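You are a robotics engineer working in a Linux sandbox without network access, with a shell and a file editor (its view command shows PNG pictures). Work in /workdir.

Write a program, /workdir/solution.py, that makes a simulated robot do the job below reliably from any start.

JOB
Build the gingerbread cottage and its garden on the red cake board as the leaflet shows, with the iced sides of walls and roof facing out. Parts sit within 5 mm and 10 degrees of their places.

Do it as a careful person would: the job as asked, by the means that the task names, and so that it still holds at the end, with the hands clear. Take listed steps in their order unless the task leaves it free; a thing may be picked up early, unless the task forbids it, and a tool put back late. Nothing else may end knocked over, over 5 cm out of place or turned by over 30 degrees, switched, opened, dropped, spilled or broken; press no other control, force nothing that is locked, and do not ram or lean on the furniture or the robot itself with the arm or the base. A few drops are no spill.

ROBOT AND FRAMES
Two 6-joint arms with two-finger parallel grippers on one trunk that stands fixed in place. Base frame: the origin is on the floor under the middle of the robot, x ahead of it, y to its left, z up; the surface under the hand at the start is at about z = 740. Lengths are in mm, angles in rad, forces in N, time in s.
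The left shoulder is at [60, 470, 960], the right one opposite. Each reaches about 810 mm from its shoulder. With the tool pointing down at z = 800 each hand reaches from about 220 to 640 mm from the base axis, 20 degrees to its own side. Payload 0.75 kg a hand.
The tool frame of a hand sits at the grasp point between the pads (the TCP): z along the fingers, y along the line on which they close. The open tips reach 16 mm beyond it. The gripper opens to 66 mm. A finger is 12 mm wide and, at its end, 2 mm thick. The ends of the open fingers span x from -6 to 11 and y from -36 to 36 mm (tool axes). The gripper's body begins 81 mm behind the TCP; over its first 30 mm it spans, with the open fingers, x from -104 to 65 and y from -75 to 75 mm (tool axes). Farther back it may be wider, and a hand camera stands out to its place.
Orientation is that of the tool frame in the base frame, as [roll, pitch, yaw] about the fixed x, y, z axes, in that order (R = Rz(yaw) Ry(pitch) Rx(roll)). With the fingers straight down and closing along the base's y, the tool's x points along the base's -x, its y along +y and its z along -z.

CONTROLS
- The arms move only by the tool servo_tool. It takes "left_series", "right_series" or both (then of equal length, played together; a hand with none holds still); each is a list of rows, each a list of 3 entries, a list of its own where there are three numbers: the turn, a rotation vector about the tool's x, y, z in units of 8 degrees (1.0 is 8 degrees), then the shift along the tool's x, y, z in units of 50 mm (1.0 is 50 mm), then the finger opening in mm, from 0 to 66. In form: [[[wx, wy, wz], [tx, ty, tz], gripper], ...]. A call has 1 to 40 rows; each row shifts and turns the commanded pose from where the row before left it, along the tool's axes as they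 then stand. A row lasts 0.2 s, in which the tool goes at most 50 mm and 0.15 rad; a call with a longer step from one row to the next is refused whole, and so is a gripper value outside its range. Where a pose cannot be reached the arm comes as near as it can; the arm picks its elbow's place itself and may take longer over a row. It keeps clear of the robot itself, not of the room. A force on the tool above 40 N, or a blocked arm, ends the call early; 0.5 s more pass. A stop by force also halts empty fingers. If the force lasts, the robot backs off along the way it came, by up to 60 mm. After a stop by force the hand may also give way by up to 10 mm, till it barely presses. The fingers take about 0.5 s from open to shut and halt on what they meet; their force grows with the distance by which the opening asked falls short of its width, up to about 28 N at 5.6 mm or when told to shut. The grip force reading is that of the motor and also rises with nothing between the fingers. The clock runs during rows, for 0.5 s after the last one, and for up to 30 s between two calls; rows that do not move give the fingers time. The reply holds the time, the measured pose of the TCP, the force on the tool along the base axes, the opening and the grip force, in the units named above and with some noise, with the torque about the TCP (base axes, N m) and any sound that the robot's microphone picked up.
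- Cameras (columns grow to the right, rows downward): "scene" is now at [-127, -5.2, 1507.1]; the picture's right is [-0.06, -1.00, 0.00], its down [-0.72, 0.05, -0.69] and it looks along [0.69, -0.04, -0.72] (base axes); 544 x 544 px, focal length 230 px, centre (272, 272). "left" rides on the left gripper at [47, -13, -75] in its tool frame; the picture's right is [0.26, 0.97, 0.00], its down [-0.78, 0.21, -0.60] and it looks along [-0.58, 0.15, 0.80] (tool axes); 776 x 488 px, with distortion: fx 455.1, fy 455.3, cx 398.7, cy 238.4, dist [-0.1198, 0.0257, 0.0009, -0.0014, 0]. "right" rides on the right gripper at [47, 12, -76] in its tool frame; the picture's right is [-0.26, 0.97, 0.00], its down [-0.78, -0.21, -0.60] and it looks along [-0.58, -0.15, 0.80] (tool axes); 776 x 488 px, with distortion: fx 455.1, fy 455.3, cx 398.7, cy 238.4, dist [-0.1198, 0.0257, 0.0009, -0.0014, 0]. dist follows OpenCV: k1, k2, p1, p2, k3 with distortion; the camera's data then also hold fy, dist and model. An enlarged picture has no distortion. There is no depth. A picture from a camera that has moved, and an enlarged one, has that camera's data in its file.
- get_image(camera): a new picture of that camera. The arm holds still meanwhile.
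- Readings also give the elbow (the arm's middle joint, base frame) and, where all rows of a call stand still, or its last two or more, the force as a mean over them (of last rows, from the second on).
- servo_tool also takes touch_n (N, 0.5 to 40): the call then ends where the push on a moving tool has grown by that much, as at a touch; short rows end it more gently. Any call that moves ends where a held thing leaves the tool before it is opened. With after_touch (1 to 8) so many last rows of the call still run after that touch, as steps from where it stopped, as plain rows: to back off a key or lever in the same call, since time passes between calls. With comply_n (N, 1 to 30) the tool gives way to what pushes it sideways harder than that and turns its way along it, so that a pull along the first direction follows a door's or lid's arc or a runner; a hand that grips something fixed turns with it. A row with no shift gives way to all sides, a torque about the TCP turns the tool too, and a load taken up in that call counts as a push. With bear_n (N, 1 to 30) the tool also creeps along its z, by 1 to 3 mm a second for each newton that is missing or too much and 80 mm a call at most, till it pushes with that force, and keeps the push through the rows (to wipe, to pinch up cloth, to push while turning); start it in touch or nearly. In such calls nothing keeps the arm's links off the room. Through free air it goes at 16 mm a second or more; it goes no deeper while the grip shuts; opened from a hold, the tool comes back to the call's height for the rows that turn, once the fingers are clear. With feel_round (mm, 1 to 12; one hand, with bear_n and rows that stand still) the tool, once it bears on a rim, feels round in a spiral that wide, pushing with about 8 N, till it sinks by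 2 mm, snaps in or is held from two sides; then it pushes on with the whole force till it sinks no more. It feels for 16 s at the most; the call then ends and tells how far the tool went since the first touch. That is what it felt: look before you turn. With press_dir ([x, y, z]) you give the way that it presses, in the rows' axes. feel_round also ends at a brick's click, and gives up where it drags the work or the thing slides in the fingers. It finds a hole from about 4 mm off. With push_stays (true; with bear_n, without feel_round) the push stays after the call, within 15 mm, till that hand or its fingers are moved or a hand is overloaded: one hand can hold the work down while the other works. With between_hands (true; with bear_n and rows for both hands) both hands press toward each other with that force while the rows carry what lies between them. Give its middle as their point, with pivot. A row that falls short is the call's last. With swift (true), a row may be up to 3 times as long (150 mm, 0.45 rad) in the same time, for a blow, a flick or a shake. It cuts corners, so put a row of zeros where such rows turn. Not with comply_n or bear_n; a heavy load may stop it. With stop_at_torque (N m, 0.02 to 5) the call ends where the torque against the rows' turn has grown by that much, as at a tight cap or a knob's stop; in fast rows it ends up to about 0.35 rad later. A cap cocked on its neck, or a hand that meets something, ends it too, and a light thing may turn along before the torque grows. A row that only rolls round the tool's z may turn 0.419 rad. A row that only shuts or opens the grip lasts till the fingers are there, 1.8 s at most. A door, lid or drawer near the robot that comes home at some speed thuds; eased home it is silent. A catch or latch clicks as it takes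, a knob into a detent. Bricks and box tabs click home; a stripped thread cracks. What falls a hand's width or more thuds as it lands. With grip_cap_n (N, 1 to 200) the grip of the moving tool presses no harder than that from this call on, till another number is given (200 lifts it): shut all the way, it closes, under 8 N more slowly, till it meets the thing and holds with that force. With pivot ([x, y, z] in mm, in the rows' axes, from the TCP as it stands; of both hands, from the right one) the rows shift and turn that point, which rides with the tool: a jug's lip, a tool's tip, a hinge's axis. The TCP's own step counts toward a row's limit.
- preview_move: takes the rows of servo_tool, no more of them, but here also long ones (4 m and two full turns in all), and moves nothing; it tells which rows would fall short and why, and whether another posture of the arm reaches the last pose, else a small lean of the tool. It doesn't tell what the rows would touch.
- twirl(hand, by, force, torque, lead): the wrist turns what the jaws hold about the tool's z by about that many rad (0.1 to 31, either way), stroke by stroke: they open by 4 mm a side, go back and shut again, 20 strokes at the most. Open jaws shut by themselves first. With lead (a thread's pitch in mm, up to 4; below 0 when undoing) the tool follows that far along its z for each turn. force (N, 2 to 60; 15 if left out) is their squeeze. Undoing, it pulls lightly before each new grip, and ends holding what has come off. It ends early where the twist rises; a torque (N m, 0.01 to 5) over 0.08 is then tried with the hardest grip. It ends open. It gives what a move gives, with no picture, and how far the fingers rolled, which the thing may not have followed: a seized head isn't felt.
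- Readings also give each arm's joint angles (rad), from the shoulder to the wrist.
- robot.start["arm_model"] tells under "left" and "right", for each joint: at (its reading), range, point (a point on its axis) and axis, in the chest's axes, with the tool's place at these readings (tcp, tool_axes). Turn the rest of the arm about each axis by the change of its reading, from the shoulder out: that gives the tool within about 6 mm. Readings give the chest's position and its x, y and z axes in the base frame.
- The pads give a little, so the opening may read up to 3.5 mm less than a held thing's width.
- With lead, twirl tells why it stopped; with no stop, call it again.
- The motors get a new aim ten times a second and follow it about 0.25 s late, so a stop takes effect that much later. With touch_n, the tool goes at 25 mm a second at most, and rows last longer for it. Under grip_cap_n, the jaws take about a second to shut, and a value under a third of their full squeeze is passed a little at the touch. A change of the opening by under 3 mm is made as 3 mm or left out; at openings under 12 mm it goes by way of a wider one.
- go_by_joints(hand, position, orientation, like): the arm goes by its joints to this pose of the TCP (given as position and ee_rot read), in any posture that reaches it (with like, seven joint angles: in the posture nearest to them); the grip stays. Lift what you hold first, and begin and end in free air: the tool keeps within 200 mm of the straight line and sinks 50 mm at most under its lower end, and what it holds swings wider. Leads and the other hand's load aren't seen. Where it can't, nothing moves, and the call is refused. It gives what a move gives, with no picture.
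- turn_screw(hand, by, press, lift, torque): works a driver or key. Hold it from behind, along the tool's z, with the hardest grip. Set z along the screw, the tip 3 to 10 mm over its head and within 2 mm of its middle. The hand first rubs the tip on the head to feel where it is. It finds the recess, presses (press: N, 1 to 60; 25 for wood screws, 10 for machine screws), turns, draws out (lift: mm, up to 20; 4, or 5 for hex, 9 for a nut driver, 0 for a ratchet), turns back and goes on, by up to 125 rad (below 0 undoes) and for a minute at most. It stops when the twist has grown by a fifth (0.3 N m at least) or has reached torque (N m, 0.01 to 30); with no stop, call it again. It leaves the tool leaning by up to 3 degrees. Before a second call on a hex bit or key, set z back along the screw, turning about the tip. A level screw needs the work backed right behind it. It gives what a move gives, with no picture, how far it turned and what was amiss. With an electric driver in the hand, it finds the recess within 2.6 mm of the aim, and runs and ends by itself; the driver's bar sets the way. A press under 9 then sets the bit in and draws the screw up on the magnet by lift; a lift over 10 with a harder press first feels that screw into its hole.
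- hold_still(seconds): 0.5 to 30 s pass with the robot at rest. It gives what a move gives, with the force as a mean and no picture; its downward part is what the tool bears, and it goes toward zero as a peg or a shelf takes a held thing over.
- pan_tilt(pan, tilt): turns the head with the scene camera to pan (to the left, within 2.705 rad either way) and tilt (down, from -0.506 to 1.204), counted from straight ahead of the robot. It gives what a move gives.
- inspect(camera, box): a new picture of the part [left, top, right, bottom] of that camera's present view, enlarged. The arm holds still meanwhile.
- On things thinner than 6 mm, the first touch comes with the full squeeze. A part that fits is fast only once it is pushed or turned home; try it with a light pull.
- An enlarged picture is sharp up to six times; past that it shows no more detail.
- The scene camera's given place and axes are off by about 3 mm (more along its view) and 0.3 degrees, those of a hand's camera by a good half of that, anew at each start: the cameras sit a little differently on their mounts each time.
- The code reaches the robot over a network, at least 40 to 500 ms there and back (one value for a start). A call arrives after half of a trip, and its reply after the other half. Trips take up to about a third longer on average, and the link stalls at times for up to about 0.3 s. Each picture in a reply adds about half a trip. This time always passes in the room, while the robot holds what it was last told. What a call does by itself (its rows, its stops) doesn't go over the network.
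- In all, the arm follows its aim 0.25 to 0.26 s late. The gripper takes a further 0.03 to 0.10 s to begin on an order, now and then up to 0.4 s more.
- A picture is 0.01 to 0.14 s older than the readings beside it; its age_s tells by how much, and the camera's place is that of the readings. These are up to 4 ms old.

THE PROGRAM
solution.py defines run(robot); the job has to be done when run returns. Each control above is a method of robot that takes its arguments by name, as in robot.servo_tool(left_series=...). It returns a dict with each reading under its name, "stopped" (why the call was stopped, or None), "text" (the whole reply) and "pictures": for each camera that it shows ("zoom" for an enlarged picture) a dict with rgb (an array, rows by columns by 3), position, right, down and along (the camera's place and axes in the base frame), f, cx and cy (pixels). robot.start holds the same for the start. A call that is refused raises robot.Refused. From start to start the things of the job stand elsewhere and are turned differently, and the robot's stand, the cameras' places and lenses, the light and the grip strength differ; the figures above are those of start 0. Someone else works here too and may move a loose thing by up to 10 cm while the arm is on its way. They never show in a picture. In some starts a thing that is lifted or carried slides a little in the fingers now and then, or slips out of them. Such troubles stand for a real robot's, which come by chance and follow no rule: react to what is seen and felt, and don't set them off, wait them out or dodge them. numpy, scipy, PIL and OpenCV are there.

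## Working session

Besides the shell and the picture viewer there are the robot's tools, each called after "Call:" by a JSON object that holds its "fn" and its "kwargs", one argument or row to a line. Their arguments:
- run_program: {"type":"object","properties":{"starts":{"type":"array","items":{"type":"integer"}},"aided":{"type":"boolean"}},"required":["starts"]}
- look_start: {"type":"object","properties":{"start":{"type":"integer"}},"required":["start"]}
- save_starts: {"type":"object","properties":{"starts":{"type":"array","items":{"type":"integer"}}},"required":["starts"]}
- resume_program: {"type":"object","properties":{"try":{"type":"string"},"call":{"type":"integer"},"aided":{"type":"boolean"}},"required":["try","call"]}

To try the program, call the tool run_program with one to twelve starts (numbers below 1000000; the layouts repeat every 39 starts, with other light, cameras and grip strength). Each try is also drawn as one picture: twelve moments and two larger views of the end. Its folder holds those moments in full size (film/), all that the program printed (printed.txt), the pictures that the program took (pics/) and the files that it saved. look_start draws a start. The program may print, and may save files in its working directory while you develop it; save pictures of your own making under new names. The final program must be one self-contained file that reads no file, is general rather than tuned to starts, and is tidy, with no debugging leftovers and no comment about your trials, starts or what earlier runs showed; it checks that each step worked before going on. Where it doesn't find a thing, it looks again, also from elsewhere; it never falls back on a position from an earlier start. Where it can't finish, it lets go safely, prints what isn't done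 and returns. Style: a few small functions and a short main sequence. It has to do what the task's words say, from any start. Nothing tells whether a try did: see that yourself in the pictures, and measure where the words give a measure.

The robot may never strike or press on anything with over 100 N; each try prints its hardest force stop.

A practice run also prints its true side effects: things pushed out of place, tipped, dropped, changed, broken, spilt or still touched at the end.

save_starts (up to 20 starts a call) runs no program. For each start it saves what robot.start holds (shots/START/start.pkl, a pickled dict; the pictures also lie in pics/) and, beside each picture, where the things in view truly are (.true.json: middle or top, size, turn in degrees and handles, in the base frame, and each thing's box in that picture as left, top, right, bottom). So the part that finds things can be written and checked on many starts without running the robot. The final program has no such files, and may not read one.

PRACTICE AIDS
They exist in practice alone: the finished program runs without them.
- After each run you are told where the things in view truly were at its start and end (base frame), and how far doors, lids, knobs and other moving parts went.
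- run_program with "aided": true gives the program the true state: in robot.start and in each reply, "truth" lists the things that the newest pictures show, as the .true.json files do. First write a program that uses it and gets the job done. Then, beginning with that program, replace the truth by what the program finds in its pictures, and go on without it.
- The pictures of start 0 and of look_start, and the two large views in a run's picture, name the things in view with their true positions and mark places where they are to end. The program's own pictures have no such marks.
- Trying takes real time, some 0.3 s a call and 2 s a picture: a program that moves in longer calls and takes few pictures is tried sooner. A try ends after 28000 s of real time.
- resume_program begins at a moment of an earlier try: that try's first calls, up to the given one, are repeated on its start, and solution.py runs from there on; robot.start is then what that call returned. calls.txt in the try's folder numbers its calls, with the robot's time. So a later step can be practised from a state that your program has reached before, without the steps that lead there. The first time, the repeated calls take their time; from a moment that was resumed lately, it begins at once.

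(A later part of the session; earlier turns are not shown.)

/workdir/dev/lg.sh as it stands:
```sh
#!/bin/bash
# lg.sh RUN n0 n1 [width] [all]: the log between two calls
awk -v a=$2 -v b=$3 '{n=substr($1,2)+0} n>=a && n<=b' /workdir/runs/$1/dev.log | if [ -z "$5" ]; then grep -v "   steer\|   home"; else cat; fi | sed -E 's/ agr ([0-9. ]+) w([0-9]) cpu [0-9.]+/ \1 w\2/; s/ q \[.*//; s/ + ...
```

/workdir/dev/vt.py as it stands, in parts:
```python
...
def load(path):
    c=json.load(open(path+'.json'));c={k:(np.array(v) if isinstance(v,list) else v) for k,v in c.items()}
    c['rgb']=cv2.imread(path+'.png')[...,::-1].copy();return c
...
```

```bash
cd /workdir; for d in runs/022*; do case $d in *40|*60|*71) continue;; esac; echo == $d; grep -h "SETBACK\|identify\|!!\|relaxed" $d/dev.log | cut -c1-170 | uniq; done; grep -h -A12 "plan chimney" runs/02[02]*/dev.log | grep "plan chimney\|shut" | cut -c1-100 | sed -E 's/^\[[0-9]+ [0-9]+s\]//' | head -70
```

```text
== runs/022_start45
[29 48s] identify lollipop False at [ 0.   0.  31.5] tilt 0 on None cpu 7.7 est-true [-340.  -130.  -753.5] tilt 0 gingerbread side wall
[32 60s] identify lollipop True at [ 467.7 -370.2  759.6] tilt 80 on tray cpu 5.6 est-true [1.7 3.8 0.6] tilt 81 lollipop
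[37 82s] identify lollipop False at [ 0.   0.  31.5] tilt 0 on None cpu 7.1 est-true [-340.  -130.  -753.5] tilt 0 gingerbread side wall
[41 104s] identify lollipop True at [ 585.2 -447.9  760. ] tilt 79 on tray cpu 6.1 est-true [2.2 3.1 1. ] tilt 81 lollipop
[48 129s] identify purple gumdrop True at [ 363.6 -404.3  762.3] tilt 2 on tray cpu 7.0 est-true [-26.4 -32.3  -7.7] tilt 0 gingerbread fence
[53 152s] identify purple gumdrop True at [ 450.8 -317.4  762.3] tilt 2 on tray cpu 10.4 est-true [2.8 2.6 0.3] tilt 0 gumdrop
[58 177s] identify yellow gumdrop True at [ 594.  -503.   762.4] tilt 2 on tray cpu 10.4 est-true [ 11.  -52.    3.4] tilt 81 lollipop
[63 202s] identify yellow gumdrop True at [ 478.  -415.3  762.3] tilt 2 on tray cpu 11.4 est-true [ 12.  -41.3   3.3] tilt 81 lollipop
== runs/022_start47
[29 48s] identify lollipop True at [ 419.5 -308.   760.7] tilt 84 on tray cpu 4.6 est-true [ 6.5 -5.   0.7] tilt 84 lollipop
[34 68s] identify lollipop True at [ 571.8 -237.6  759.8] tilt 79 on tray cpu 5.3 est-true [ 6.8 -5.6  0.8] tilt 81 lollipop
[41 90s] identify purple gumdrop True at [ 407.3 -203.5  763.1] tilt 8 on tray cpu 8.3 est-true [ 7.3 -5.5  1.1] tilt 0 gumdrop
[46 112s] identify purple gumdrop True at [ 668.3 -358.8  762.2] tilt 1 on tray cpu 9.2 est-true [ 69.3 -15.8 -25.8] tilt 0 tree cookie
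[51 133s] identify yellow gumdrop True at [ 403.8 -386.2  762.4] tilt 2 on tray cpu 10.3 est-true [ -9.2 -83.2   2.4] tilt 84 lollipop
[56 155s] identify yellow gumdrop True at [ 541.7 -339.2  762.6] tilt 4 on tray cpu 11.3 est-true [-57.3   3.8 -25.4] tilt 0 tree cookie
[438 876s] !! ["left hand out of reach, approached as far as the arm can: row 30 (row 30: the arm would meet the robot's body; short by 11.0 mm and 0.087 rad)"]
[915 1777s] !! ["right hand out of reach, approached as far as the arm can: row 8 (row 8: the arm would meet the robot's body; short by 6.0 mm and 0.0 rad)"]
[915 1777s] SETBACK let_go the right arm fell short
[915 1777s] SETBACK ease_in the right arm fell short
[915 1777s] SETBACK the right arm fell short
[924 1809s] identify lollipop True at [398.5 108.5 783.5] tilt 2 on board cpu 4.3 est-true [ 8.5 -4.5  0.5] tilt 0 lollipop
[985 1925s] !! ["right hand out of reach, approached as far as the arm can: row 7 (row 7: the arm would meet the robot's body; short by 6.0 mm and 0.0 rad)"]
[985 1925s] SETBACK let_go the right arm fell short
[985 1925s] SETBACK ease_in the right arm fell short
[985 1925s] SETBACK the right arm fell short
[995 1957s] identify lollipop True at [395.8 -82.5 783.6] tilt 2 on board cpu 4.3 est-true [ 6.8 -5.5  0.6] tilt 0 lollipop
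[1379 2731s] SETBACK pick_up the yellow gumdrop is not where it was thought to be
[1379 2731s] SETBACK the yellow gumdrop is not where it was thought to be
[1387 2747s] identify yellow gumdrop True at [ 597.7 -305.   762.2] tilt 1 on tray cpu 8.7 est-true [  20.7 -196.   -25.8] tilt 0 tree cookie
== runs/022_start49
[29 38s] identify lollipop True at [ 596.9 -266.7  759.8] tilt 79 on tray cpu 4.9 est-true [-0.1  3.3  0.8] tilt 81 lollipop
[34 56s] identify lollipop True at [ 570.4 -112.7  753.6] tilt 98 on table cpu 4.7 est-true [-1.6  2.3 -0.4] tilt 99 lollipop
[41 75s] identify purple gumdrop True at [ 461.7 -174.7  762.3] tilt 2 on tray cpu 9.4 est-true [-0.3  1.3  0.3] tilt 0 gumdrop
[46 97s] identify purple gumdrop True at [ 549.7 -239.6  762.3] tilt 2 on tray cpu 12.1 est-true [-47.3  30.4   3.3] tilt 81 lollipop
[51 122s] identify yellow gumdrop True at [ 741.  -279.9  750.1] tilt 1 on table cpu 8.5 est-true [-0.   3.1  0.1] tilt 0 gumdrop
[56 144s] identify yellow gumdrop True at [ 557.3 -308.4  762.1] tilt 1 on tray cpu 11.2 est-true [-39.7 -38.4   3.1] tilt 81 lollipop
[426 754s] identify door True at [420.3  42.5 774. ] tilt 4 on board cpu 4.6 est-true [-0.7  1.5  1. ] tilt 0 sugar door
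[1049 1731s] SETBACK ease_in too far for the right arm
[1049 1731s] SETBACK too far for the right arm
[1054 1744s] identify fence True at [342.5 157.4 772.9] tilt 8 on pinch cpu 10.1 est-true [-0.5  1.4 -1.1] tilt 8 gingerbread fence
[1416 2356s] !! ['right hand out of reach, approached as far as the arm can: row 3 (row 3: joint 2 at its end (1 is at the shoulder); short by 6.0 mm and 0.017 rad)']
[1417 2358s] SETBACK ease_in the right arm fell short
[1417 2358s] SETBACK the right arm fell short
[1422 2370s] identify yellow gumdrop True at [462.7  98.2 782.1] tilt 11 on pinch cpu 16.6 est-true [-45.3  -6.8  20.1] tilt 0 gumdrop
[1457 2437s] !! ['right hand out of reach, approached as far as the arm can: row 4 (row 4: joint 2 at its end (1 is at the shoulder); short by 4.0 mm and 0.0 rad)']
[1458 2438s] !! ['right hand out of reach, approached as far as the arm can: row 4 (row 4: joint 2 at its end (1 is at the shoulder); short by 7.0 mm and 0.017 rad)']
[1458 2438s] SETBACK ease_in the right arm fell short
[1458 2438s] SETBACK the right arm fell short
[1463 2450s] identify yellow gumdrop True at [461.3  99.5 768.5] tilt 9 on pinch cpu 15.7 est-true [-46.7  54.5   6.5] tilt 0 gumdrop
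[1465 2473s] !! ['right hand out of reach, approached as far as the arm can: row 1 (row 1: joint 2 at its end (1 is at the shoulder); short by 3.0 mm and 0.017 rad)']
[1502 2514s] SETBACK ease_in too far for the right arm
[1502 2514s] SETBACK too far for the right arm
[1506 2520s] identify yellow gumdrop True at [448.3  86.3 763.4] tilt 16 on pinch cpu 14.2 est-true [-59.7 -18.7   1.4] tilt 0 gumdrop
[1552 2591s] !! ['right hand out of reach, approached as far as the arm can: row 3 (row 3: joint 2 at its end (1 is at the shoulder); short by 6.0 mm and 0.0 rad)']
[1553 2593s] SETBACK ease_in the right arm fell short
[1553 2593s] SETBACK the right arm fell short
[1566 2626s] identify yellow gumdrop True at [ 604. -252.  761.] tilt 85 on tray cpu 8.2 est-true [-0.  3.  0.] tilt 92 gumdrop
== runs/022_start53
[29 47s] identify lollipop True at [ 497.  -213.5  756.4] tilt 73 on tray cpu 5.1 est-true [ 1.   5.5 -0.6] tilt 73 lollipop
[34 68s] identify lollipop False at [ 0.   0.  31.5] tilt 0 on None cpu 7.4 est-true [-496.   219.  -725.5] tilt 73 lollipop
[38 87s] identify lollipop False at [ 0.   0.  31.5] tilt 0 on None cpu 4.5 est-true [-496.   219.  -725.5] tilt 73 lollipop
[41 98s] identify lollipop False at [ 0.   0.  31.5] tilt 0 on None cpu 6.6 est-true [-496.   219.  -725.5] tilt 73 lollipop
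[50 134s] identify lollipop False at [ 0.   0.  31.5] tilt 0 on None cpu 5.1 est-true [-496.   219.  -725.5] tilt 73 lollipop
[54 151s] identify lollipop False at [ 0.   0.  31.5] tilt 0 on None cpu 4.9 est-true [-496.   219.  -725.5] tilt 73 lollipop
[57 165s] identify lollipop False at [ 0.   0.  31.5] tilt 0 on None cpu 9.4 est-true [-496.   219.  -725.5] tilt 73 lollipop
[65 191s] identify lollipop False at [ 0.   0.  31.5] tilt 0 on None cpu 4.7 est-true [-496.   219.  -725.5] tilt 73 lollipop
[74 222s] identify lollipop False at [ 0.   0.  31.5] tilt 0 on None cpu 5.7 est-true [-496.   219.  -725.5] tilt 73 lollipop
[77 231s] identify lollipop False at [ 0.   0.  31.5] tilt 0 on None cpu 5.4 est-true [-496.   219.  -725.5] tilt 73 lollipop
[81 250s] identify lollipop False at [ 0.   0.  31.5] tilt 0 on None cpu 5.1 est-true [-496.   219.  -725.5] tilt 73 lollipop
[81 250s] SETBACK the lollipop is not to be found
[88 273s] identify purple gumdrop True at [ 596.5 -251.2  762.2] tilt 1 on tray cpu 9.9 est-true [1.5 5.8 0.2] tilt 0 gumdrop
[93 299s] identify purple gumdrop True at [ 521.8 -415.5  762.5] tilt 3 on tray cpu 10.7 est-true [ 29.8 -33.5  -7.5] tilt 0 gingerbread fence
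[98 326s] identify yellow gumdrop True at [ 467.1 -305.1  762.2] tilt 1 on tray cpu 8.3 est-true [-30.9 -23.1  -7.8] tilt 0 gingerbread fence
[103 347s] identify yellow gumdrop True at [ 678.2 -313.5  762.5] tilt 3 on tray cpu 9.2 est-true [ 53.2  27.5 -25.5] tilt 0 tree cookie
[128 404s] !! ['stopped in row 7 (right hand): the held thing left the tool; the commanded pose is now the measured one']
[130 413s] SETBACK drag stopped in row 7 (right hand): the held thing left the tool; the commanded pose is now the measured one
[1142 2192s] identify lollipop False at [ 0.   0.  31.5] tilt 0 on None cpu 6.1 est-true [-399.   -70.  -751.5] tilt 4 lollipop
[1145 2201s] identify lollipop False at [ 0.   0.  31.5] tilt 0 on None cpu 9.0 est-true [-399.   -70.  -751.5] tilt 4 lollipop
[1148 2215s] identify lollipop False at [ 0.   0.  31.5] tilt 0 on None cpu 8.5 est-true [-399.   -70.  -751.5] tilt 4 lollipop
[1155 2234s] identify lollipop True at [ 468.1 -449.6  753. ] tilt 97 on table cpu 4.4 est-true [2.1 5.4 0. ] tilt 96 lollipop
== runs/022_start65
[29 35s] identify lollipop True at [ 533.7 -187.9  761.2] tilt 76 on tray cpu 5.2 est-true [6.7 1.1 2.2] tilt 81 lollipop
[34 55s] identify lollipop True at [ 666.1 -359.8  758.6] tilt 79 on tray cpu 4.9 est-true [7.1 1.2 0.6] tilt 78 lollipop
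[41 74s] identify purple gumdrop True at [ 410.9 -162.8  748.6] tilt 93 on table cpu 9.9 est-true [ 5.9  0.2 -0.4] tilt 92 gumdrop
[46 97s] identify purple gumdrop True at [ 505.5 -270.6  762.7] tilt 5 on tray cpu 9.4 est-true [ 46.5 -32.6  -7.3] tilt 0 gingerbread fence
[51 118s] identify yellow gumdrop True at [ 571.4 -377.8  762.7] tilt 5 on tray cpu 10.2 est-true [-33.6 -33.8 -25.3] tilt 0 tree cookie
[56 141s] identify yellow gumdrop True at [ 633.4 -295.7  762.3] tilt 1 on tray cpu 11.4 est-true [ 39.4 -26.7 -25.7] tilt 0 tree cookie
[424 667s] !! ["left hand out of reach, approached as far as the arm can: row 33 (row 33: the arm can't take that pose from this posture; short by 6.0 mm and 0.035 rad)"]
[942 1328s] SETBACK ease_in the lollipop has caught on its way in
[942 1328s] SETBACK the lollipop has caught on its way in
[947 1340s] identify lollipop True at [394.6 112.4 828.3] tilt 2 on pinch cpu 6.9 est-true [ 4.6  1.4 -0.7] tilt 2 lollipop
[1215 1755s] identify purple gumdrop True at [ 513.8 -333.1  762.8] tilt 5 on tray cpu 8.1 est-true [  -9.2 -243.1  -25.2] tilt 0 tree cookie
[1610 2333s] identify door True at [484.1 -11.  773.6] tilt 2 on board cpu 13.7 est-true [6.1 1.  0.6] tilt 0 sugar door
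== runs/022_start72
[29 43s] identify chimney False at [441.9 289.5 770.4] tilt 0 on rack cpu 11.2 est-true [22.9 -1.5 -0.6] tilt 0 gingerbread chimney
[34 66s] identify chimney True at [421.8 290.3 771.6] tilt 1 on rack cpu 11.1 est-true [ 2.8 -0.7  0.6] tilt 0 gingerbread chimney
[42 90s] identify lollipop True at [ 416.6 -478.7  760.4] tilt 78 on tray cpu 4.8 est-true [ 4.6 -1.7  1.4] tilt 81 lollipop
[47 107s] identify lollipop False at [ 0.   0.  31.5] tilt 0 on None cpu 6.8 est-true [-331.   263.  -730.5] tilt 0 gumdrop
[50 117s] identify lollipop True at [ 522.  -302.1  760.2] tilt 78 on tray cpu 5.1 est-true [ 4.  -1.1  1.2] tilt 81 lollipop
[57 138s] identify purple gumdrop True at [ 334.9 -265.   762.1] tilt 1 on table cpu 7.3 est-true [ 3.9 -2.   0.1] tilt 0 gumdrop
[73 183s] SETBACK the purple gumdrop is not to be found
[78 200s] identify yellow gumdrop True at [ 332.9 -479.4  762.1] tilt 1 on table cpu 10.5 est-true [-79.1  -2.4   3.1] tilt 81 lollipop
[87 228s] identify yellow gumdrop True at [ 577.1 -473.3  762.2] tilt 1 on tray cpu 8.8 est-true [ 32.1 -23.3 -25.8] tilt 0 tree cookie
[462 829s] relaxed (1.5,)
[492 881s] relaxed (1.5,)
[508 924s] relaxed (1.5,)
[884 1562s] relaxed (1.5,)
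[1500 2582s] identify purple gumdrop True at [ 683.7 -414.2  749.3] tilt 86 on table cpu 7.7 est-true [ 159.7 -214.2  -38.7] tilt 0 tree cookie
== runs/022_start73
[29 46s] identify lollipop True at [ 599.5 -252.3  753.6] tilt 98 on table cpu 5.4 est-true [4.5 1.7 0.6] tilt 98 lollipop
[34 64s] identify lollipop False at [ 0.   0.  31.5] tilt 0 on None cpu 6.2 est-true [-431.   209.  -717.5] tilt 92 gumdrop
[37 76s] identify lollipop True at [ 497.5 -491.9  754.3] tilt 100 on table cpu 4.9 est-true [3.5 2.1 0.3] tilt 100 lollipop
[44 94s] identify purple gumdrop True at [ 435.8 -207.3  748.5] tilt 92 on table cpu 10.6 est-true [ 4.8  1.7 -0.5] tilt 92 gumdrop
[49 118s] identify purple gumdrop True at [ 700.6 -373.3  762.3] tilt 2 on tray cpu 9.9 est-true [4.6 1.7 0.3] tilt 0 gumdrop
[54 139s] identify yellow gumdrop True at [ 489.6 -356.2  762.4] tilt 3 on tray cpu 11.2 est-true [-25.4 -31.2  -7.6] tilt 0 gingerbread fence
[59 166s] identify yellow gumdrop True at [ 613.1 -459.4  762.3] tilt 2 on tray cpu 11.3 est-true [-31.9  -9.4 -25.7] tilt 0 tree cookie
[1259 2274s] SETBACK ease_in the lollipop has caught on its way in
[1259 2274s] SETBACK the lollipop has caught on its way in
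[1263 2278s] identify lollipop True at [396.6   9.3 829. ] tilt 4 on pinch cpu 12.2 est-true [ 4.6  3.3 -1. ] tilt 3 lollipop
== runs/022_start75
[29 44s] identify lollipop True at [ 389.3 -307.8  757. ] tilt 74 on tray cpu 5.4 est-true [-4.7  5.2 -0. ] tilt 74 lollipop
[34 63s] identify lollipop False at [ 0.   0.  31.5] tilt 0 on None cpu 7.1 est-true [-294.  -127.  -753.5] tilt 0 gingerbread side wall
[37 75s] identify lollipop True at [ 550.4 -406.6  761. ] tilt 77 on table cpu 4.7 est-true [-4.6  4.4  2. ] tilt 81 lollipop
[44 96s] identify purple gumdrop True at [ 346.6 -318.2  762.3] tilt 2 on tray cpu 8.4 est-true [-4.4  4.8  0.3] tilt 0 gumdrop
[49 115s] identify purple gumdrop True at [ 271.7 -529.8  762.7] tilt 5 on table cpu 8.1 est-true [-93.3 -54.8  -7.3] tilt 0 gingerbread fence
[54 135s] identify yellow gumdrop True at [ 316.8 -442.3  762.2] tilt 1 on tray cpu 10.0 est-true [-48.2  32.7  -7.8] tilt 0 gingerbread fence
[59 159s] identify yellow gumdrop True at [ 446.1 -405.3  762.3] tilt 2 on tray cpu 10.8 est-true [-48.9  19.7 -25.7] tilt 0 tree cookie
[714 1206s] SETBACK ease_in the chimney has caught on its way in
[714 1206s] SETBACK the chimney has caught on its way in
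[719 1220s] identify chimney True at [384.5 247.4 810.2] tilt 7 on pinch cpu 7.7 est-true [-1.5  4.4  0.2] tilt 6 gingerbread chimney
[1025 1701s] !! ["right hand out of reach, approached as far as the arm can: row 10 (row 10: the arm would meet the robot's body; short by 4.0 mm and 0.0 rad)"]
[1025 1701s] SETBACK let_go the right arm fell short
[1025 1701s] SETBACK ease_in the right arm fell short
[1025 1701s] SETBACK the right arm fell short
[1027 1727s] !! ["right hand out of reach, approached as far as the arm can: row 28 (row 28: the arm can't take that pose from this posture; short by 6.0 mm and 0.035 rad
[1035 1740s] identify lollipop True at [384.5 -36.1 783.5] tilt 1 on board cpu 5.0 est-true [-3.5  3.9  0.5] tilt 0 lollipop
[1249 2085s] SETBACK pick_up the purple gumdrop is not where it was thought to be
[1249 2085s] SETBACK the purple gumdrop is not where it was thought to be
[1257 2095s] identify purple gumdrop True at [ 333.6 -508.3  762.3] tilt 2 on tray cpu 7.9 est-true [   0.6 -276.3   -7.7] tilt 0 gingerbread fence
== runs/022_start77
[29 36s] identify lollipop True at [396.8 -95.1 748. ] tilt 82 on table cpu 4.4 est-true [-2.2 -3.1  1. ] tilt 81 lollipop
[34 54s] identify lollipop True at [ 400.  -298.1  759.3] tilt 80 on tray cpu 5.3 est-true [-2.  -3.1  0.3] tilt 81 lollipop
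[41 74s] identify purple gumdrop True at [ 304.6 -313.   762.1] tilt 1 on tray cpu 7.7 est-true [-33.4 -43.   -7.9] tilt 0 gingerbread fence
[46 93s] identify purple gumdrop True at [ 380.2 -161.7  762.1] tilt 1 on tray cpu 9.6 est-true [-1.8 -2.7  0.1] tilt 0 gumdrop
[51 114s] identify yellow gumdrop True at [ 422.5 -231.3  762.1] tilt 1 on tray cpu 10.4 est-true [-46.5  -6.3 -25.9] tilt 0 tree cookie
[56 139s] identify yellow gumdrop True at [ 529.4 -287.3  762.2] tilt 1 on tray cpu 10.9 est-true [ 62.4  12.7 -25.8] tilt 0 tree cookie
[1154 1617s] identify purple gumdrop True at [ 433.8 -131.3  784.4] tilt 22 on tray cpu 5.4 est-true [-18.2   0.7  22.4] tilt 0 gumdrop
[1180 1673s] SETBACK pick_up the fingers missed the purple gumdrop
[1180 1673s] SETBACK the fingers missed the purple gumdrop
[1188 1688s] identify purple gumdrop True at [ 451.  -135.2  762.7] tilt 4 on tray cpu 8.4 est-true [-1.  -3.2  0.7] tilt 0 gumdrop
 plan chimney left cost 0.5 pad [ 0.  0. 25.] w 25   cpu 1.4
    shut left 22.3
 plan chimney left cost 0.3 pad [-2.1 -0.2 22.7] w 25   cpu 0.0
 plan chimney left cost 0.1 pad [-0.  0. 20.] w 31   cpu 1.3
    shut left 27.7
 plan chimney left cost 0.0 pad [ 1.   2.8 22.1] w 31   cpu 0.0
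 plan chimney left cost 1.2 pad [-6.  0. 24.] w 25   cpu 1.3
    shut left 22.3
 plan chimney left cost 0.0 pad [-8.  -0.2 23.5] w 25  STOPOVER [386.7 239.3 752. ] [0. 0.
 plan chimney left cost 1.2 pad [-6.  0. 24.] w 25   cpu 1.3
    shut left 22.3
 plan chimney left cost 1.4 pad [-4.6  0.8 21.7] w 25   cpu 0.0
 plan chimney left cost 0.2 pad [ 0.  0. 25.] w 25   cpu 1.2
 plan chimney left cost 0.3 pad [ 0. -0. 25.] w 25   cpu 1.1
 plan chimney left cost 0.2 pad [ 0.  0. 25.] w 25   cpu 1.3
    shut left 28.7
 plan chimney left cost 0.0 pad [ 0.  0. 20.] w 31   cpu 1.3
 plan chimney left cost 0.0 pad [ 0.  0. 20.] w 31   cpu 1.4
 plan chimney left cost 0.0 pad [ 0.  0. 20.] w 31   cpu 1.1
 plan chimney left cost 0.0 pad [ 0.  0. 20.] w 31   cpu 1.2
 plan chimney left cost 0.0 pad [ 0.  0. 20.] w 31   cpu 1.3
 plan chimney left cost 0.0 pad [ 0.  0. 20.] w 31   cpu 1.3
 plan chimney left cost 0.0 pad [ 0.  0. 20.] w 31   cpu 1.2
 plan chimney left cost 0.0 pad [ 0.  0. 20.] w 31   cpu 1.1
 plan chimney left cost 0.0 pad [ 0.  0. 20.] w 31   cpu 1.2
 plan chimney left cost 0.0 pad [ 0.  0. 20.] w 31   cpu 1.3
 plan chimney left cost 0.0 pad [ 0.  0. 20.] w 31   cpu 1.2
 plan chimney left cost 0.0 pad [ 0.  0. 20.] w 31   cpu 1.2
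    shut left 24.8
 plan chimney left cost 0.2 pad [ 0. -0. 25.] w 25   cpu 1.2
    shut left 28.4
 plan chimney left cost 0.1 pad [ 0.  0. 20.] w 25   cpu 1.3
 plan chimney left cost 0.0 pad [-2.1  1.1 23.4] w 25   cpu 0.0
 plan chimney left cost 0.1 pad [-7.2  0.7 23.2] w 25   cpu 0.0
 plan chimney left cost 0.0 pad [ 0.  0. 20.] w 31   cpu 1.5
 plan chimney left cost 0.0 pad [ 0.  0. 20.] w 31   cpu 1.5
    shut left 23.4
 plan chimney left cost 3.7 pad [ 0.  0. 20.] w 31 -> pad [ 0.  0. 25.]  cpu 1.0
    shut left 27.7
 plan chimney left cost 3.4 pad [-0.4  0.1 25.6] w 31 -> pad [ 0.  0. 25.]  cpu 3.6
    shut right 23.8
 plan chimney right cost 0.0 pad [ 6.7 -1.7 24. ] w 25   cpu 0.0
 plan chimney left cost 0.1 pad [ 0.  0. 20.] w 31   cpu 1.3
    shut left 27.1
 plan chimney left cost 0.3 pad [ 0.  0. 25.] w 25   cpu 1.3
    shut left 22.6
 plan chimney left cost 0.0 pad [-2.3  0.1 23.7] w 25   cpu 0.0
 plan chimney right cost 0.0 pad [ 0.  0. 20.] w 31   cpu 1.5
    shut right 27.6
 plan chimney right cost 0.0 pad [-0.4 -2.8 19.5] w 31   cpu 0.0
 plan chimney left cost 4.1 pad [ 0.  0. 25.] w 31 -> pad [-6.  0. 24.]  cpu 2.3
    shut left 29.1
 plan chimney left cost 0.0 pad [ 0.7  3.2 26.2] w 31  STOPOVER [399.8 230.7 752. ] [-0.  
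 plan chimney left cost 9.1 pad [ 0.  0. 25.] w 25 -> pad [ 0.  0. 20.]  cpu 20.4
    shut left 22.1
 plan chimney left cost 0.0 pad [-1.2 -0.3 21.1] w 25  STOPOVER [399.6 230.6 752. ] [-0. 
 plan chimney left cost 4.1 pad [ 0.  0. 25.] w 31 -> pad [-6.  0. 24.]  cpu 2.4
    shut left 27.7
 plan chimney left cost 3.8 pad [ 0.2  0.5 25.4] w 31 -> pad [ 0. -0. 20.]  cpu 1.6
    shut right 23.2
 plan chimney right cost 0.2 pad [ 0.5  0.8 19.6] w 25   cpu 0.0
 plan chimney left cost 0.2 pad [ 0.  0. 25.] w 25   cpu 1.2
    shut left 23.4
 plan chimney left cost 0.0 pad [-1.5 -0.9 26.1] w 25   cpu 0.0
 plan chimney left cost 0.2 pad [ 0. -0. 25.] w 25   cpu 1.3
    shut left 22.2
 plan chimney left cost 0.0 pad [-0.6 -1.4 24.3] w 25   cpu 0.0
 plan chimney left cost 1.6 pad [ 0.  0. 25.] w 25   cpu 1.1
    shut left 22.4
 plan chimney left cost 0.3 pad [-0.2  1.4 24.9] w 25   cpu 0.0
```

```bash
cd /workdir; awk '{n=substr($1,2)+0} n>=1370 && n<=1660' runs/022_start49/dev.log | grep -v "fit \|steer\|home " | cut -c1-190 | head -70; awk '{n=substr($1,2)+0} n>=1025 && n<=1100' runs/022_start49/dev.log | grep -v "fit \|home " | cut -c1-190 | head -40;  python - <<'E'
import pickle
s=pickle.load(open('shots/0/start.pkl','rb'))
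for j in s['arm_model']['right']['joints'] if 'joints' in s['arm_model']['right'] else s['arm_model']['right']: print(j)
E
sed -n 75,127p src/a_geometry.py
```

```text
[1373 2288s] plan yellow gumdrop right cost 2.2 pad [ 0.   0.  11.5] w 17.5   cpu 1.5
[1373 2288s] pick_up yellow gumdrop
[1374 2299s]    travel right to [ 697.1 -286.7  801.2] z [ 7.  1. -7.] left [ -2.7 -15.7  -6.9  -1.2   0.6  -0.8] q [ 3.  9. 13. -6.  3.  6.] bias [-0.7 -0.5  0.7  2.7 -0.9  3.1] cpu 0.2
[1395 2323s]    shut right 15.1
[1398 2326s] plan yellow gumdrop right cost 0.7 pad [-1.6 -0.9 13.7] w 17.5   cpu 0.1
[1398 2326s] ease_in yellow gumdrop right site
[1399 2333s]    travel right to [458.8 102.5 811.5] z [ 5.  4. -7.] left [-7.7 -0.6 -8.9 -0.9  0.6 -0.1] q [11. 10.  9. -6.  5.  7.] bias [-0.5 -0.8  1.1  2.7 -0.6  3.2] cpu 0.3
[1401 2341s]    travel left to [519.7 215.5 893.4] z [ 2. -9. -4.] left [ 2.4  3.3  1.4  0.4 -0.8  0.1] q [ 2.  6. 18. 15. 10. 14.] bias [-0.1 -0.5  0.6  1.  -0.8  1.6] cpu 0.3
[1416 2356s] !! ['right hand out of reach, approached as far as the arm can: row 3 (row 3: joint 2 at its end (1 is at the shoulder); short by 6.0 mm and 0.017 rad)']
[1417 2358s] SETBACK ease_in the right arm fell short
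[1417 2358s] SETBACK the right arm fell short
[1419 2370s]    travel left to [ 435.9  279.1 1042.2] z [ 6. -2. -8.] left [-0.4  2.8 -6.2  0.8  0.7  0.7] q [  6.  -1.  19.  -3.   8. -20.] bias [-0.6 -0.4  0.5  0.8  0.2  1.3] cpu 0.4
[1422 2370s] identify yellow gumdrop True at [462.7  98.2 782.1] tilt 11 on pinch cpu 16.6 est-true [-45.3  -6.8  20.1] tilt 0 gumdrop
[1422 2370s] plan yellow gumdrop right cost 1.2 pad [ 0.4  0.8 12.3] w 17.5   cpu 0.0
[1423 2394s]    travel left to [ 300.  470. 1010.] z [ -0.  -0. -10.] left [-0.6 -6.9  0.8 -1.3 -0.7 -1. ] q [ 0. -4. 21.  0. 14. -0.] bias [-0.4 -0.7  0.1  1.   0.2  1.4] cpu 0.1
[1423 2394s] ease_in yellow gumdrop right site
[1424 2396s]    travel right to [462.6 103.7 810.6] z [ 4.  5. -8.] left [ 5.9 13.2  9.   0.4 -0.4  0.5] q [10. 11.  6. -1.  7. -0.] bias [-0.5 -2.   3.9  1.9 -2.7  3.7] cpu 0.1
[1425 2404s]    travel left to [ 538.6  265.7 1006.1] z [ 2. -8. -5.] left [ 2.1  7.4 -0.7  0.5 -1.   0.2] q [ 1.  4. 16. 12. 11. 17.] bias [-0.4 -0.7  0.1  1.   0.2  1.4] cpu 0.3
[1457 2437s] !! ['right hand out of reach, approached as far as the arm can: row 4 (row 4: joint 2 at its end (1 is at the shoulder); short by 4.0 mm and 0.0 rad)']
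[1458 2438s] !! ['right hand out of reach, approached as far as the arm can: row 4 (row 4: joint 2 at its end (1 is at the shoulder); short by 7.0 mm and 0.017 rad)']
[1458 2438s] SETBACK ease_in the right arm fell short
[1458 2438s] SETBACK the right arm fell short
[1460 2450s]    travel left to [527.7 229.6 903.6] z [ -1.  -1. -10.] left [3.7 1.3 0.1 0.6 0.3 1. ] q [  4.   8.   9.   1.  15. -18.] bias [-0.7 -0.3  0.2  0.7  0.3  1.5] cpu 0.4
[1463 2450s] identify yellow gumdrop True at [461.3  99.5 768.5] tilt 9 on pinch cpu 15.7 est-true [-46.7  54.5   6.5] tilt 0 gumdrop
[1463 2450s] plan yellow gumdrop right cost 1.4 pad [ 0.9  0.2 12.4] w 17.5   cpu 0.0
[1464 2472s]    travel left to [ 300.  470. 1010.] z [ -0.  -0. -10.] left [-4.7 -5.  -4.  -0.8 -0.2 -1. ] q [ 0. -4. 21. -0. 14. -0.] bias [-0.5 -0.7  1.1  1.  -0.5  1.2] cpu 0.4
[1464 2472s] ease_in yellow gumdrop right site
[1465 2473s] !! ['right hand out of reach, approached as far as the arm can: row 1 (row 1: joint 2 at its end (1 is at the shoulder); short by 3.0 mm and 0.017 rad)']
[1466 2475s]    travel right to [463.2 103.1 810.7] z [ 4.  5. -8.] left [  2.9  -6.6 -10.5  -0.6   0.2  -0.3] q [10. 11.  8. -2.  6.  3.] bias [-0.6 -1.9  3.8  2.7 -2.7  2.9] cpu 0.1
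[1466 2475s]    travel right to [463.2 103.1 810.7] z [ 4.  5. -8.] left [  2.9  -6.6 -10.5  -0.6   0.2  -0.3] q [10. 11.  8. -2.  6.  3.] bias [-0.6 -1.9  3.8  2.7 -2.7  2.9] cpu 0.3
[1467 2482s]    travel left to [461.7 214.4 971.6] z [ 5. -1. -8.] left [ 4.5  5.9 -0.1  1.1 -0.2  0.8] q [  7.   2.  18.  -5.   8. -18.] bias [-0.5 -0.7  1.1  1.  -0.5  1.2] cpu 0.2
[1502 2514s] SETBACK ease_in too far for the right arm
[1502 2514s] SETBACK too far for the right arm
[1503 2520s]    travel left to [493.8 352.6 947.3] z [ 0. -3. -9.] left [-3.3 -3.2 -0.6 -0.4 -0.3 -0.3] q [  1.   3.  16.   3.  12. -21.] bias [-0.2 -0.5  0.4  0.8 -0.2  1.7] cpu 0.3
[1506 2520s] identify yellow gumdrop True at [448.3  86.3 763.4] tilt 16 on pinch cpu 14.2 est-true [-59.7 -18.7   1.4] tilt 0 gumdrop
[1506 2520s] plan yellow gumdrop right cost 0.9 pad [ 0.2  0.4 12.7] w 17.5   cpu 0.0
[1507 2540s]    travel left to [ 300.  470. 1010.] z [ -0.  -0. -10.] left [ 3.9 -3.   1.1 -0.7 -0.2 -0.1] q [ 0. -4. 21. -0. 14. -0.] bias [-0.8 -0.5  0.5  0.9 -0.2  1. ] cpu 0.2
[1507 2540s] ease_in yellow gumdrop right site
[1508 2543s]    travel right to [462.9 102.2 810.6] z [ 3.  6. -7.] left [-8.8 37.1 22.2  2.3 -1.8 10.3] q [ 9. 12.  6.  4.  7. -7.] bias [-0.5 -1.3  2.5  2.1 -2.1  3.4] cpu 0.1
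[1509 2548s]    travel left to [530.2 220.7 992.2] z [-3. -9. -4.] left [ 3.2  5.8 -1.2  0.7 -0.3  0.5] q [ 1.  7. 11. 11. 17. 11.] bias [-0.8 -0.5  0.5  0.9 -0.2  1. ] cpu 0.3
[1552 2591s] !! ['right hand out of reach, approached as far as the arm can: row 3 (row 3: joint 2 at its end (1 is at the shoulder); short by 6.0 mm and 0.0 rad)']
[1553 2593s] SETBACK ease_in the right arm fell short
[1553 2593s] SETBACK the right arm fell short
[1553 2593s] set_down right
[1554 2600s]    travel right to [ 598.1 -236.4  816.7] z [ 5. -3. -8.] left [ 1.9  5.   3.   1.1 -0.7 -1. ] q [  6.   9.  11.  -7.  10. -13.] bias [-0.6 -1.   2.1  3.  -1.8  2.2] cpu 0.5
[1555 2604s] let_go right
[1558 2613s]    travel left to [ 300.  470. 1010.] z [ -0.  -0. -10.] left [-5.4 -3.5 -1.6 -0.6  0.5  0. ] q [ 0. -4. 21. -0. 14. -0.] bias [-0.6 -0.4  0.7  0.9  0.1  1.1] cpu 0.3
[1559 2619s]    travel right to [ 300. -470. 1010.] z [ -0.  -0. -10.] left [-1.5  1.1 -2.5  1.  -0.7  2. ] q [-0. -4. 21. -0. 14. -1.] bias [-0.6 -1.   2.1  3.  -1.8  2.2] cpu 0.3
[1564 2626s]    travel right to [ 486.5 -425.9  871.1] z [-1.  8. -6.] left [-5.7  7.5 -1.9  0.4  1.   1.9] q [ -2.   7.  15.   8.  15. -11.] bias [-0.6 -1.   2.1  3.  -1.8  2.2] cpu 0.1
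[1566 2626s] identify yellow gumdrop True at [ 604. -252.  761.] tilt 85 on tray cpu 8.2 est-true [-0.  3.  0.] tilt 92 gumdrop
[1566 2626s] plan yellow gumdrop right cost 3.0 pad [ 0.  0. 14.] w 17.5   cpu 1.8
[1566 2626s] pick_up yellow gumdrop
[1568 2644s]    travel right to [ 582.6 -224.   820.7] z [ 3. -3. -9.] left [ 3.9 -2.8 -2.8  0.4 -1.3 -2.4] q [  6.  10.   9.  -5.  13. -14.] bias [-0.8 -0.6  1.   2.6 -1.3  2.7] cpu 0.3
[1592 2671s]    shut right 14.8
[1595 2674s] plan yellow gumdrop right cost 1.0 pad [-2.9 -1.5 14.3] w 17.5   cpu 0.0
[1595 2674s] ease_in yellow gumdrop right site
[1596 2683s]    travel right to [462.4 110.  810.1] z [ 7.  5. -5.] left [ 3.9 -0.4  5.   0.2 -1.4 -0.4] q [ 11.  10.  11. -16.   4.  17.] bias [-0.6 -0.5  0.5  2.5 -0.6  3. ] cpu 0.6
[1597 2690s]    travel left to [511.7 194.4 971. ] z [ 3. -7. -6.] left [ 3.   4.8 -2.3  0.9 -0.8 -0.2] q [ 3.  3. 17. 10.  8. 18.] bias [-0.6 -0.4  0.7  0.9  0.1  1.1] cpu 0.3
[1622 2710s] let_go right
[1628 2716s] ===== 17 yellow gumdrop 428s [-0.2 -0.1  0.5  2.2 -4.4 -2.7]
[1629 2716s] plan yellow gumdrop right cost 0.8 pad [-0.   0.  11.5] w 17.5   cpu 4.0
[1630 2728s]    travel left to [ 300.  470. 1010.] z [ -0.  -0. -10.] left [-0.2 -4.5  1.3 -0.7 -0.2  0.1] q [ 0. -4. 21.  0. 14. -0.] bias [-0.5 -0.2 -0.1  0.6  0.4  1.8] cpu 0.2
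[1630 2728s] pick_up yellow gumdrop
[1631 2734s]    travel right to [ 536.7 -287.   823.5] z [ 3. -4. -9.] left [-1.4 11.1 -2.5  2.3  0.5  0.7] q [ 6.  7. 15. -6. 10. 16.] bias [-0.6 -0.7  1.6  0.1 -1.   5.4] cpu 0.3
[1643 2748s]    shut right 15.1
[1646 2750s] plan yellow gumdrop right cost 0.4 pad [-0.9 -1.2 12.7] w 17.5   cpu 0.0
[1646 2750s] ease_in yellow gumdrop right site
[1647 2757s]    travel right to [467.3  52.3 811.9] z [ 3.  4. -9.] left [ 4.3 -4.8 -0.1 -0.4 -0.4  0.4] q [ 9. 10.  9.  1.  8. -2.] bias [-0.5 -0.5  1.   1.5 -1.5  3.8] cpu 0.3
[1648 2764s]    travel left to [475.9 214.7 977.2] z [ 4. -8. -4.] left [ 1.8  2.4 -1.6  1.  -0.8  0. ] q [ 3.  2. 21. 17.  7. 12.] bias [-0.5 -0.2 -0.1  0.6  0.4  1.8] cpu 0.2
[1025 1702s]    steer right [ 0.  0. 45.  0. -0. -0.] left [-2.4  0.2 -1.9 -0.  -0.1  0.6] calls 1
[1027 1702s] plan fence right cost 0.2 pad [17.4 -0.6 23.9] w 6   cpu 0.0
[1027 1702s] ease_in fence right site
[1028 1709s]    travel right to [339.3 131.9 826.1] z [ 0.  5. -9.] left [-3.8 -3.6 -9.5 -0.9  0.4 -0.1] q [11. 10.  8.  3.  9. 24.] bias [-0.6 -0.5  0.6  2.3 -1.1  3.1] cpu 0.7
[1029 1716s]    travel left to [383.9 251.1 932.3] z [ 3. -8. -5.] left [ 5.5 -0.5  2.9 -0.4 -1.3 -0.1] q [ 2.  0. 23. 15.  8. 13.] bias [-0.2 -1.   1.2  0.8 -0.9  1.7] cpu 0.1
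[1033 1719s]    steer right [ 8.   5.4 -6.3  2.1  0.4  0.3] left [ 0.1  0.3 -2.5 -0.4 -0.1  0.2] calls 1
[1042 1727s]    steer right [ -0.4  -0.7 -17.6   0.8   0.9   0.3] left [ 1.5 -0.9  3.2 -0.1  0.2  0.1] calls 1
[1046 1731s]    steer right [-2.8  2.  -1.  -5.  -0.6 -0.4] left [ 2.9 -1.5  1.   0.4 -0.1 -0.4] calls 1
[1049 1731s] SETBACK ease_in too far for the right arm
[1049 1731s] SETBACK too far for the right arm
[1051 1744s]    travel left to [407.2 263.9 895.2] z [ -3.  -0. -10.] left [ 4.6  6.2  1.5  1.7 -0.6  1.7] q [  5.   4.  15.   1.  14. -16.] bias [-0.5 -0.4  0.6  1.2  0.2  0.8] cpu 0.2
[1054 1744s] identify fence True at [342.5 157.4 772.9] tilt 8 on pinch cpu 10.1 est-true [-0.5  1.4 -1.1] tilt 8 gingerbread fence
[1054 1744s] plan fence right cost 4.6 pad [17.8 -0.9 24.7] w 6 -> pad [-0.5  0.  24.3]  cpu 2.6
[1055 1762s]    travel left to [ 300.  470. 1010.] z [ -0.  -0. -10.] left [ 0.4 -4.3 -2.6 -0.5 -0.3 -0.9] q [ 0. -4. 21. -0. 14. -0.] bias [-0.3 -0.7  1.   0.9 -0.8  1.3] cpu 0.2
[1055 1762s] hand_over fence
[1056 1766s]    travel right to [364.9  10.  852.6] z [-4.  7. -6.] left [-1.7  8.   3.1  0.7 -0.7  0.9] q [ 7.  8. 13. 11. 11. 15.] bias [-0.4 -0.6  0.7  2.  -0.4  3.6] cpu 0.5
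[1060 1774s]    travel left to [372.7  72.  920.5] z [-2. -5. -9.] left [ 4.7  3.5  1.   0.8 -0.4  0.2] q [ 7.  5. 15.  5. 11. -8.] bias [-0.3 -0.7  1.   0.9 -0.8  1.3] cpu 0.2
[1064 1778s]    steer left [ -7.7 -18.  -31.   -1.    0.7   0.3] left [ 1.3 -1.1 -1.5  0.1 -0.3 -0.4] calls 1
[1069 1784s]    steer left [ -0.7  -9.4 -20.2   0.5   0.3   2.4] left [ 1.3  1.  -0.2  0.1  0.5  0.7] calls 1
[1075 1790s]    shut left 3.8
[1075 1790s] let_go right
[1077 1794s]    steer right [ 19.8 -40.4  31.6  -0.    0.    0. ] left [-0.4 -0.1  3.6  0.1 -0.1  0. ] calls 1
[1079 1794s] plan fence left cost 0.5 pad [ 0.   0.3 24.6] w 6   cpu 0.0
[1080 1801s]    travel right to [ 300. -470. 1010.] z [ -0.  -0. -10.] left [-2.8  4.4  7.7  0.4 -1.1 -0.2] q [ 0. -4. 21. -0. 14. -0.] bias [-0.5 -0.7  0.8  2.  -1.1  3.4] cpu 0.3
[1080 1801s] ease_in fence left site
[1081 1805s]    travel left to [340.6 167.8 826.3] z [-0. -9. -5.] left [ 1.3 -3.3  5.6 -0.3 -0.7  0.3] q [  4.   5.  22.  17.  10. -27.] bias [-0.1 -0.8  1.1  1.1 -0.9  1.3] cpu 0.4
[1083 1814s]    travel right to [404.1 -36.8 893.7] z [ 3.  9. -3.] left [  8.1 -10.7 -12.5  -1.8  -0.6  -1.3] q [ 7.  5. 20. 25.  8. 11.] bias [-0.5 -0.7  0.8  2.  -1.1  3.4] cpu 0.2
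[1087 1818s]    steer left [ -1.9   4.2 -22.1   3.2   0.8  -0. ] left [-0.1  0.2 -1.2 -0.1 -0.1  0.3] calls 1
at
range
point
axis
slides
tcp
tool_axes
def straight(a, b, count):
    """Poses along the straight way from a to b."""
    step, shares = inv(a) @ b, np.linspace(0, 1, count)[:, None]
    return a @ pose(Rotation.from_rotvec(shares * rotation_vector(step)).as_matrix(), shares * step[:3, 3])


def thinned(points, spacing):
    """One of the points from each cell of a grid."""
    return points[np.unique(np.round(points / spacing), axis=0, return_index=True)[1]]


# ---------------------------------------------------------------- arm kinematics

SHOULDER = {'left': np.array([60, 470, 960.0]), 'right': np.array([60, -470, 960.0])}
MIRROR = {'left': np.array([-1, 1, 1, -1, 1, -1]), 'right': np.ones(6)}
UPPER_ARM, FOREARM, HAND = np.array([59.55, 0, 300]), 300.0, 199.8


def spin(axis, angle):
    """Rotation matrices about axis number 0, 1 or 2."""
    i, j = (axis + 1) % 3, (axis + 2) % 3
    matrix = np.zeros(np.shape(angle) + (3, 3))
    matrix[..., axis, axis] = 1
    matrix[..., i, i] = matrix[..., j, j] = np.cos(angle)
    matrix[..., j, i], matrix[..., i, j] = np.sin(angle), -np.sin(angle)
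    return matrix


def links(side, joints):
    """Poses of the upper arm, the forearm and the tool."""
    q = (joints * MIRROR[side]).T
    upper = pose(spin(2, q[0]) @ spin(1, q[1]), SHOULDER[side])
    fore = upper @ pose(spin(1, q[2]) @ spin(2, q[3]), UPPER_ARM)
    return upper, fore, fore @ pose(spin(1, q[4]) @ spin(2, q[5]), FOREARM * Z) @ shift(z=HAND)


def tool_pose(side, joints):
    return links(side, joints)[2]


def joints_for(side, tool):
    """Joint angles for a tool pose or an array of them; NaN where the arm is too short."""
    wrist = tool[..., :3, 3] - HAND * tool[..., :3, 2] - SHOULDER[side]
    upper, crook = norm(UPPER_ARM), np.arctan2(UPPER_ARM[0], UPPER_ARM[2])
    cosine = ((wrist ** 2).sum(-1) - upper ** 2 - FOREARM ** 2) / (2 * upper * FOREARM)
    bend = np.arccos(np.where(abs(cosine) <= 1, cosine, np.nan))
    waist = np.arctan2(wrist[..., 1], wrist[..., 0])
    lean = (np.arctan2(norm(wrist[..., :2], axis=-1), wrist[..., 2]) - crook
            - np.arctan2(FOREARM * np.sin(bend), upper + FOREARM * np.cos(bend)))
    rest = (spin(2, waist) @ spin(1, lean + bend + crook)).swapaxes(-1, -2) @ tool[..., :3, :3]
    hand = [np.arctan2(rest[..., 1, 2], rest[..., 0, 2]), np.arccos(rest[..., 2, 2].clip(-1, 1)),
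            np.arctan2(rest[..., 2, 1], -rest[..., 2, 0])]
    return np.stack([waist, lean, bend + crook] + hand, -1) * MIRROR[side]
```

```bash
cd /workdir; python - <<'E'
import pickle,numpy as np
np.set_printoptions(precision=3,suppress=True)
s=pickle.load(open('shots/0/start.pkl','rb'));print(s['arm_model']['right']['range'])
f=open('runs/022_start49/dev.pkl','rb')
while True:
    try:r=pickle.load(f)
    except: break
    if r['kind']=='call' and 1399<=r['n']<=1418: print(r['n'],r['side'],r['aims'][1],np.array(r['r']['right_joint angles']),r['r']['right_position'])
E
dev/lg.sh 022_start49 1399 1417 220 all; sed -n 1,75p src/a_geometry.py
```

```text
[[-3.05433, 3.05433], [-1.81514, 1.22173], [0.0, 0.0], [0.03491, 3.10669], [-3.05433, 3.05433], [-1.8326, 2.19911], [-3.05433, 3.05433]]
1399 ['r'] [ 1.043  1.038  0.886 -0.542  0.524  0.656] [ 1.052  1.037  0.     0.934 -0.592  0.515  0.7  ] [451.3, 104.9, 802.3]
1400 ['l'] [ 1.043  1.038  0.886 -0.542  0.524  0.656] [ 1.052  1.038  0.     0.934 -0.59   0.515  0.7  ] [451.2, 104.9, 801.0]
1401 ['l'] [ 1.043  1.038  0.886 -0.542  0.524  0.656] [ 1.051  1.04   0.     0.932 -0.59   0.515  0.698] [451.6, 104.8, 800.6]
1405 ['r'] [ 1.008  1.192  0.523 -0.237  0.833  0.349] [ 1.019  1.183  0.     0.592 -0.265  0.808  0.37 ] [460.0, 106.7, 792.9]
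1406 ['r'] [ 1.012  1.176  0.529 -0.253  0.832  0.371] [ 1.019  1.183  0.     0.592 -0.29   0.808  0.394] [463.2, 105.7, 794.8]
1407 ['r'] [ 1.012  1.176  0.529 -0.238  0.837  0.359] [ 1.019  1.183  0.     0.588 -0.267  0.826  0.377] [459.5, 104.3, 792.1]
1411 ['r'] [ 0.989  1.282  0.347 -0.152  0.946  0.294] [ 0.998  1.23   0.     0.497 -0.185  0.883  0.318] [463.0, 103.6, 786.9]
1412 ['r'] [ 0.993  1.266  0.353 -0.154  0.936  0.299] [ 0.998  1.236  0.     0.475 -0.182  0.878  0.316] [465.2, 107.9, 793.2]
1416 ['r'] [ 0.982  1.387  0.146 -0.11   1.083  0.258] [ 0.998  1.236  0.     0.476 -0.173  0.885  0.312] [463.3, 107.0, 791.0]
1417 ['r'] [ 0.987  1.328  0.239 -0.134  1.082  0.267] [ 0.991  1.243  0.     0.438 -0.152  0.984  0.288] [460.7, 96.4, 791.9]
1418 ['l'] [ 0.987  1.328  0.239 -0.134  1.082  0.267] [ 0.99   1.243  0.     0.433 -0.15   0.984  0.288] [462.2, 96.7, 794.4]
1399 travel right to [458.8 102.5 811.5] z [5. 4. -7.] left [-7.7 -0.6 -8.9 -0.9 0.6 -0.1]
1401 travel left to [519.7 215.5 893.4] z [2. -9. -4.] left [2.4 3.3 1.4 0.4 -0.8 0.1]
1404 fit yellow gumdrop sup 0.91 0.84 0.78 0.82 w1 moved [-1.7 -1. 0.9 6.2 -8.4 0.7] left [-0.5 2.9 0.5 -0.4 -0.1 -0.4] right [0.3 0.2 -0.6 0.2 -0.5 0.3] right.pinch [1. 0.3 -2.9 -0.1 -9.9 -0.5] est-true [-51.9 0.3 25.3]
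1405 steer right [11. 2.9 -7.4 -5.3 7.7 -0.4] left [-1.5 0.7 0.4 0.3 0.3 1. ] calls 1
1407 home right left [-2.4 -1.7 -0.5 -0.3 0.8 0.5] calls 3
1410 fit yellow gumdrop sup 0.81 0.84 0.76 0.83 w1 moved [-2.1 0.3 0.7 0.3 -4. 0.7] left [0.2 0.2 0.2 -0.1 0. -0. ] right [-1.6 0.3 0.6 0.2 0.1 0.3] right.pinch [0.3 0.3 -0.4 1.8 -3.2 -1.8] est-true [-47.1 0.6 17.4] tilt
1410 misfit h 17.6 max 18.2 aside 4.4
1411 steer right [5.2 1.6 -6.1 0. 3.2 -0. ] left [-1.2 -1.7 1.3 0.5 -0.3 0.2] calls 1
1412 home right left [1.5 3.3 7.7 1.6 -0.9 0.3] calls 2
1415 fit yellow gumdrop sup 0.77 0.84 0.76 0.82 w1 moved [-0.7 -0.6 -0.5 0.2 -1.7 -0.3] left [-0. 0. -0.1 0. -0. -0. ] right [-0.5 -0.6 -0.6 -0.1 0. 0.1] right.pinch [0.1 0.1 -0.1 0.9 -1.5 -0.2] est-true [-42. 4.6 18.4] 
1415 misfit h 18.7 max 19.2 aside 3.0
1416 !! ['right hand out of reach, approached as far as the arm can: row 3 (row 3: joint 2 at its end (1 is at the shoulder); short by 6.0 mm and 0.017 rad)']
1417 steer right [1.8 -1.1 19. -1.5 2. -0. ] left [-4.4 -9. -18.2 -1.5 0.5 -0.1] calls 1
1417 SETBACK ease_in the right arm fell short
1417 SETBACK the right arm fell short
"""Builds the gingerbread cottage and its garden on the cake board.

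The program keeps a model of every thing on the table and fits it to the camera pictures.
Each part is picked, passed between the hands where needed, steered over its place by sight,
eased in and checked. Lengths are in mm, poses are 4 x 4 matrices.
"""
import itertools
from collections import namedtuple
from contextlib import contextmanager, suppress
from functools import cache, cached_property, partial

import cv2
import numpy as np
from numpy.linalg import inv, norm
from scipy.spatial import cKDTree
from scipy.spatial.transform import Rotation

TABLE = 740.0
PLATE = 12.0
SLOPE = 40.0
X, Y, Z = np.eye(3)
RANDOM = np.random.default_rng(1)


class Setback(Exception):
    """A step didn't work, so it has to be looked at and tried again."""


class Shortfall(Setback):
    """An arm didn't get all the way."""


# ---------------------------------------------------------------- poses

def pose(rotation=np.eye(3), position=(0, 0, 0)):
    matrix = np.zeros((np.shape(rotation)[:-2] or np.shape(position)[:-1]) + (4, 4))
    matrix[..., :3, :3], matrix[..., :3, 3], matrix[..., 3, 3] = rotation, position, 1
    return matrix


def shift(x=0.0, y=0.0, z=0.0):
    return pose(position=(x, y, z))


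def turn(axis, degrees):
    return pose(Rotation.from_rotvec(np.multiply.outer(np.radians(degrees), axis)).as_matrix())


def apply(matrix, points):
    offset = matrix[:3, 3] if matrix.ndim == 2 else matrix[:, None, :3, 3]
    return np.asarray(points, float) @ matrix[..., :3, :3].swapaxes(-1, -2) + offset


def unit(vectors):
    return vectors / (norm(vectors, axis=-1, keepdims=True) + 1e-12)


def rotation_vector(matrix):
    return Rotation.from_matrix(matrix[..., :3, :3]).as_rotvec()


def gap(a, b):
    """Distance in mm and angle in degrees between two poses."""
    cosine = ((a * b)[..., :3, :3].sum((-1, -2)) - 1) / 2
    return norm((a - b)[..., :3, 3], axis=-1), np.degrees(np.arccos(cosine.clip(-1, 1)))


def frame(z, x, position=(0, 0, 0)):
    """The pose with this z axis whose x axis is nearest to x."""
    z = unit(np.asarray(z, float))
    x = unit(x - z * (z * x).sum(-1, keepdims=True))
    return pose(np.stack([x, np.cross(z, x), z], -1), position)


def straight(a, b, count):
```

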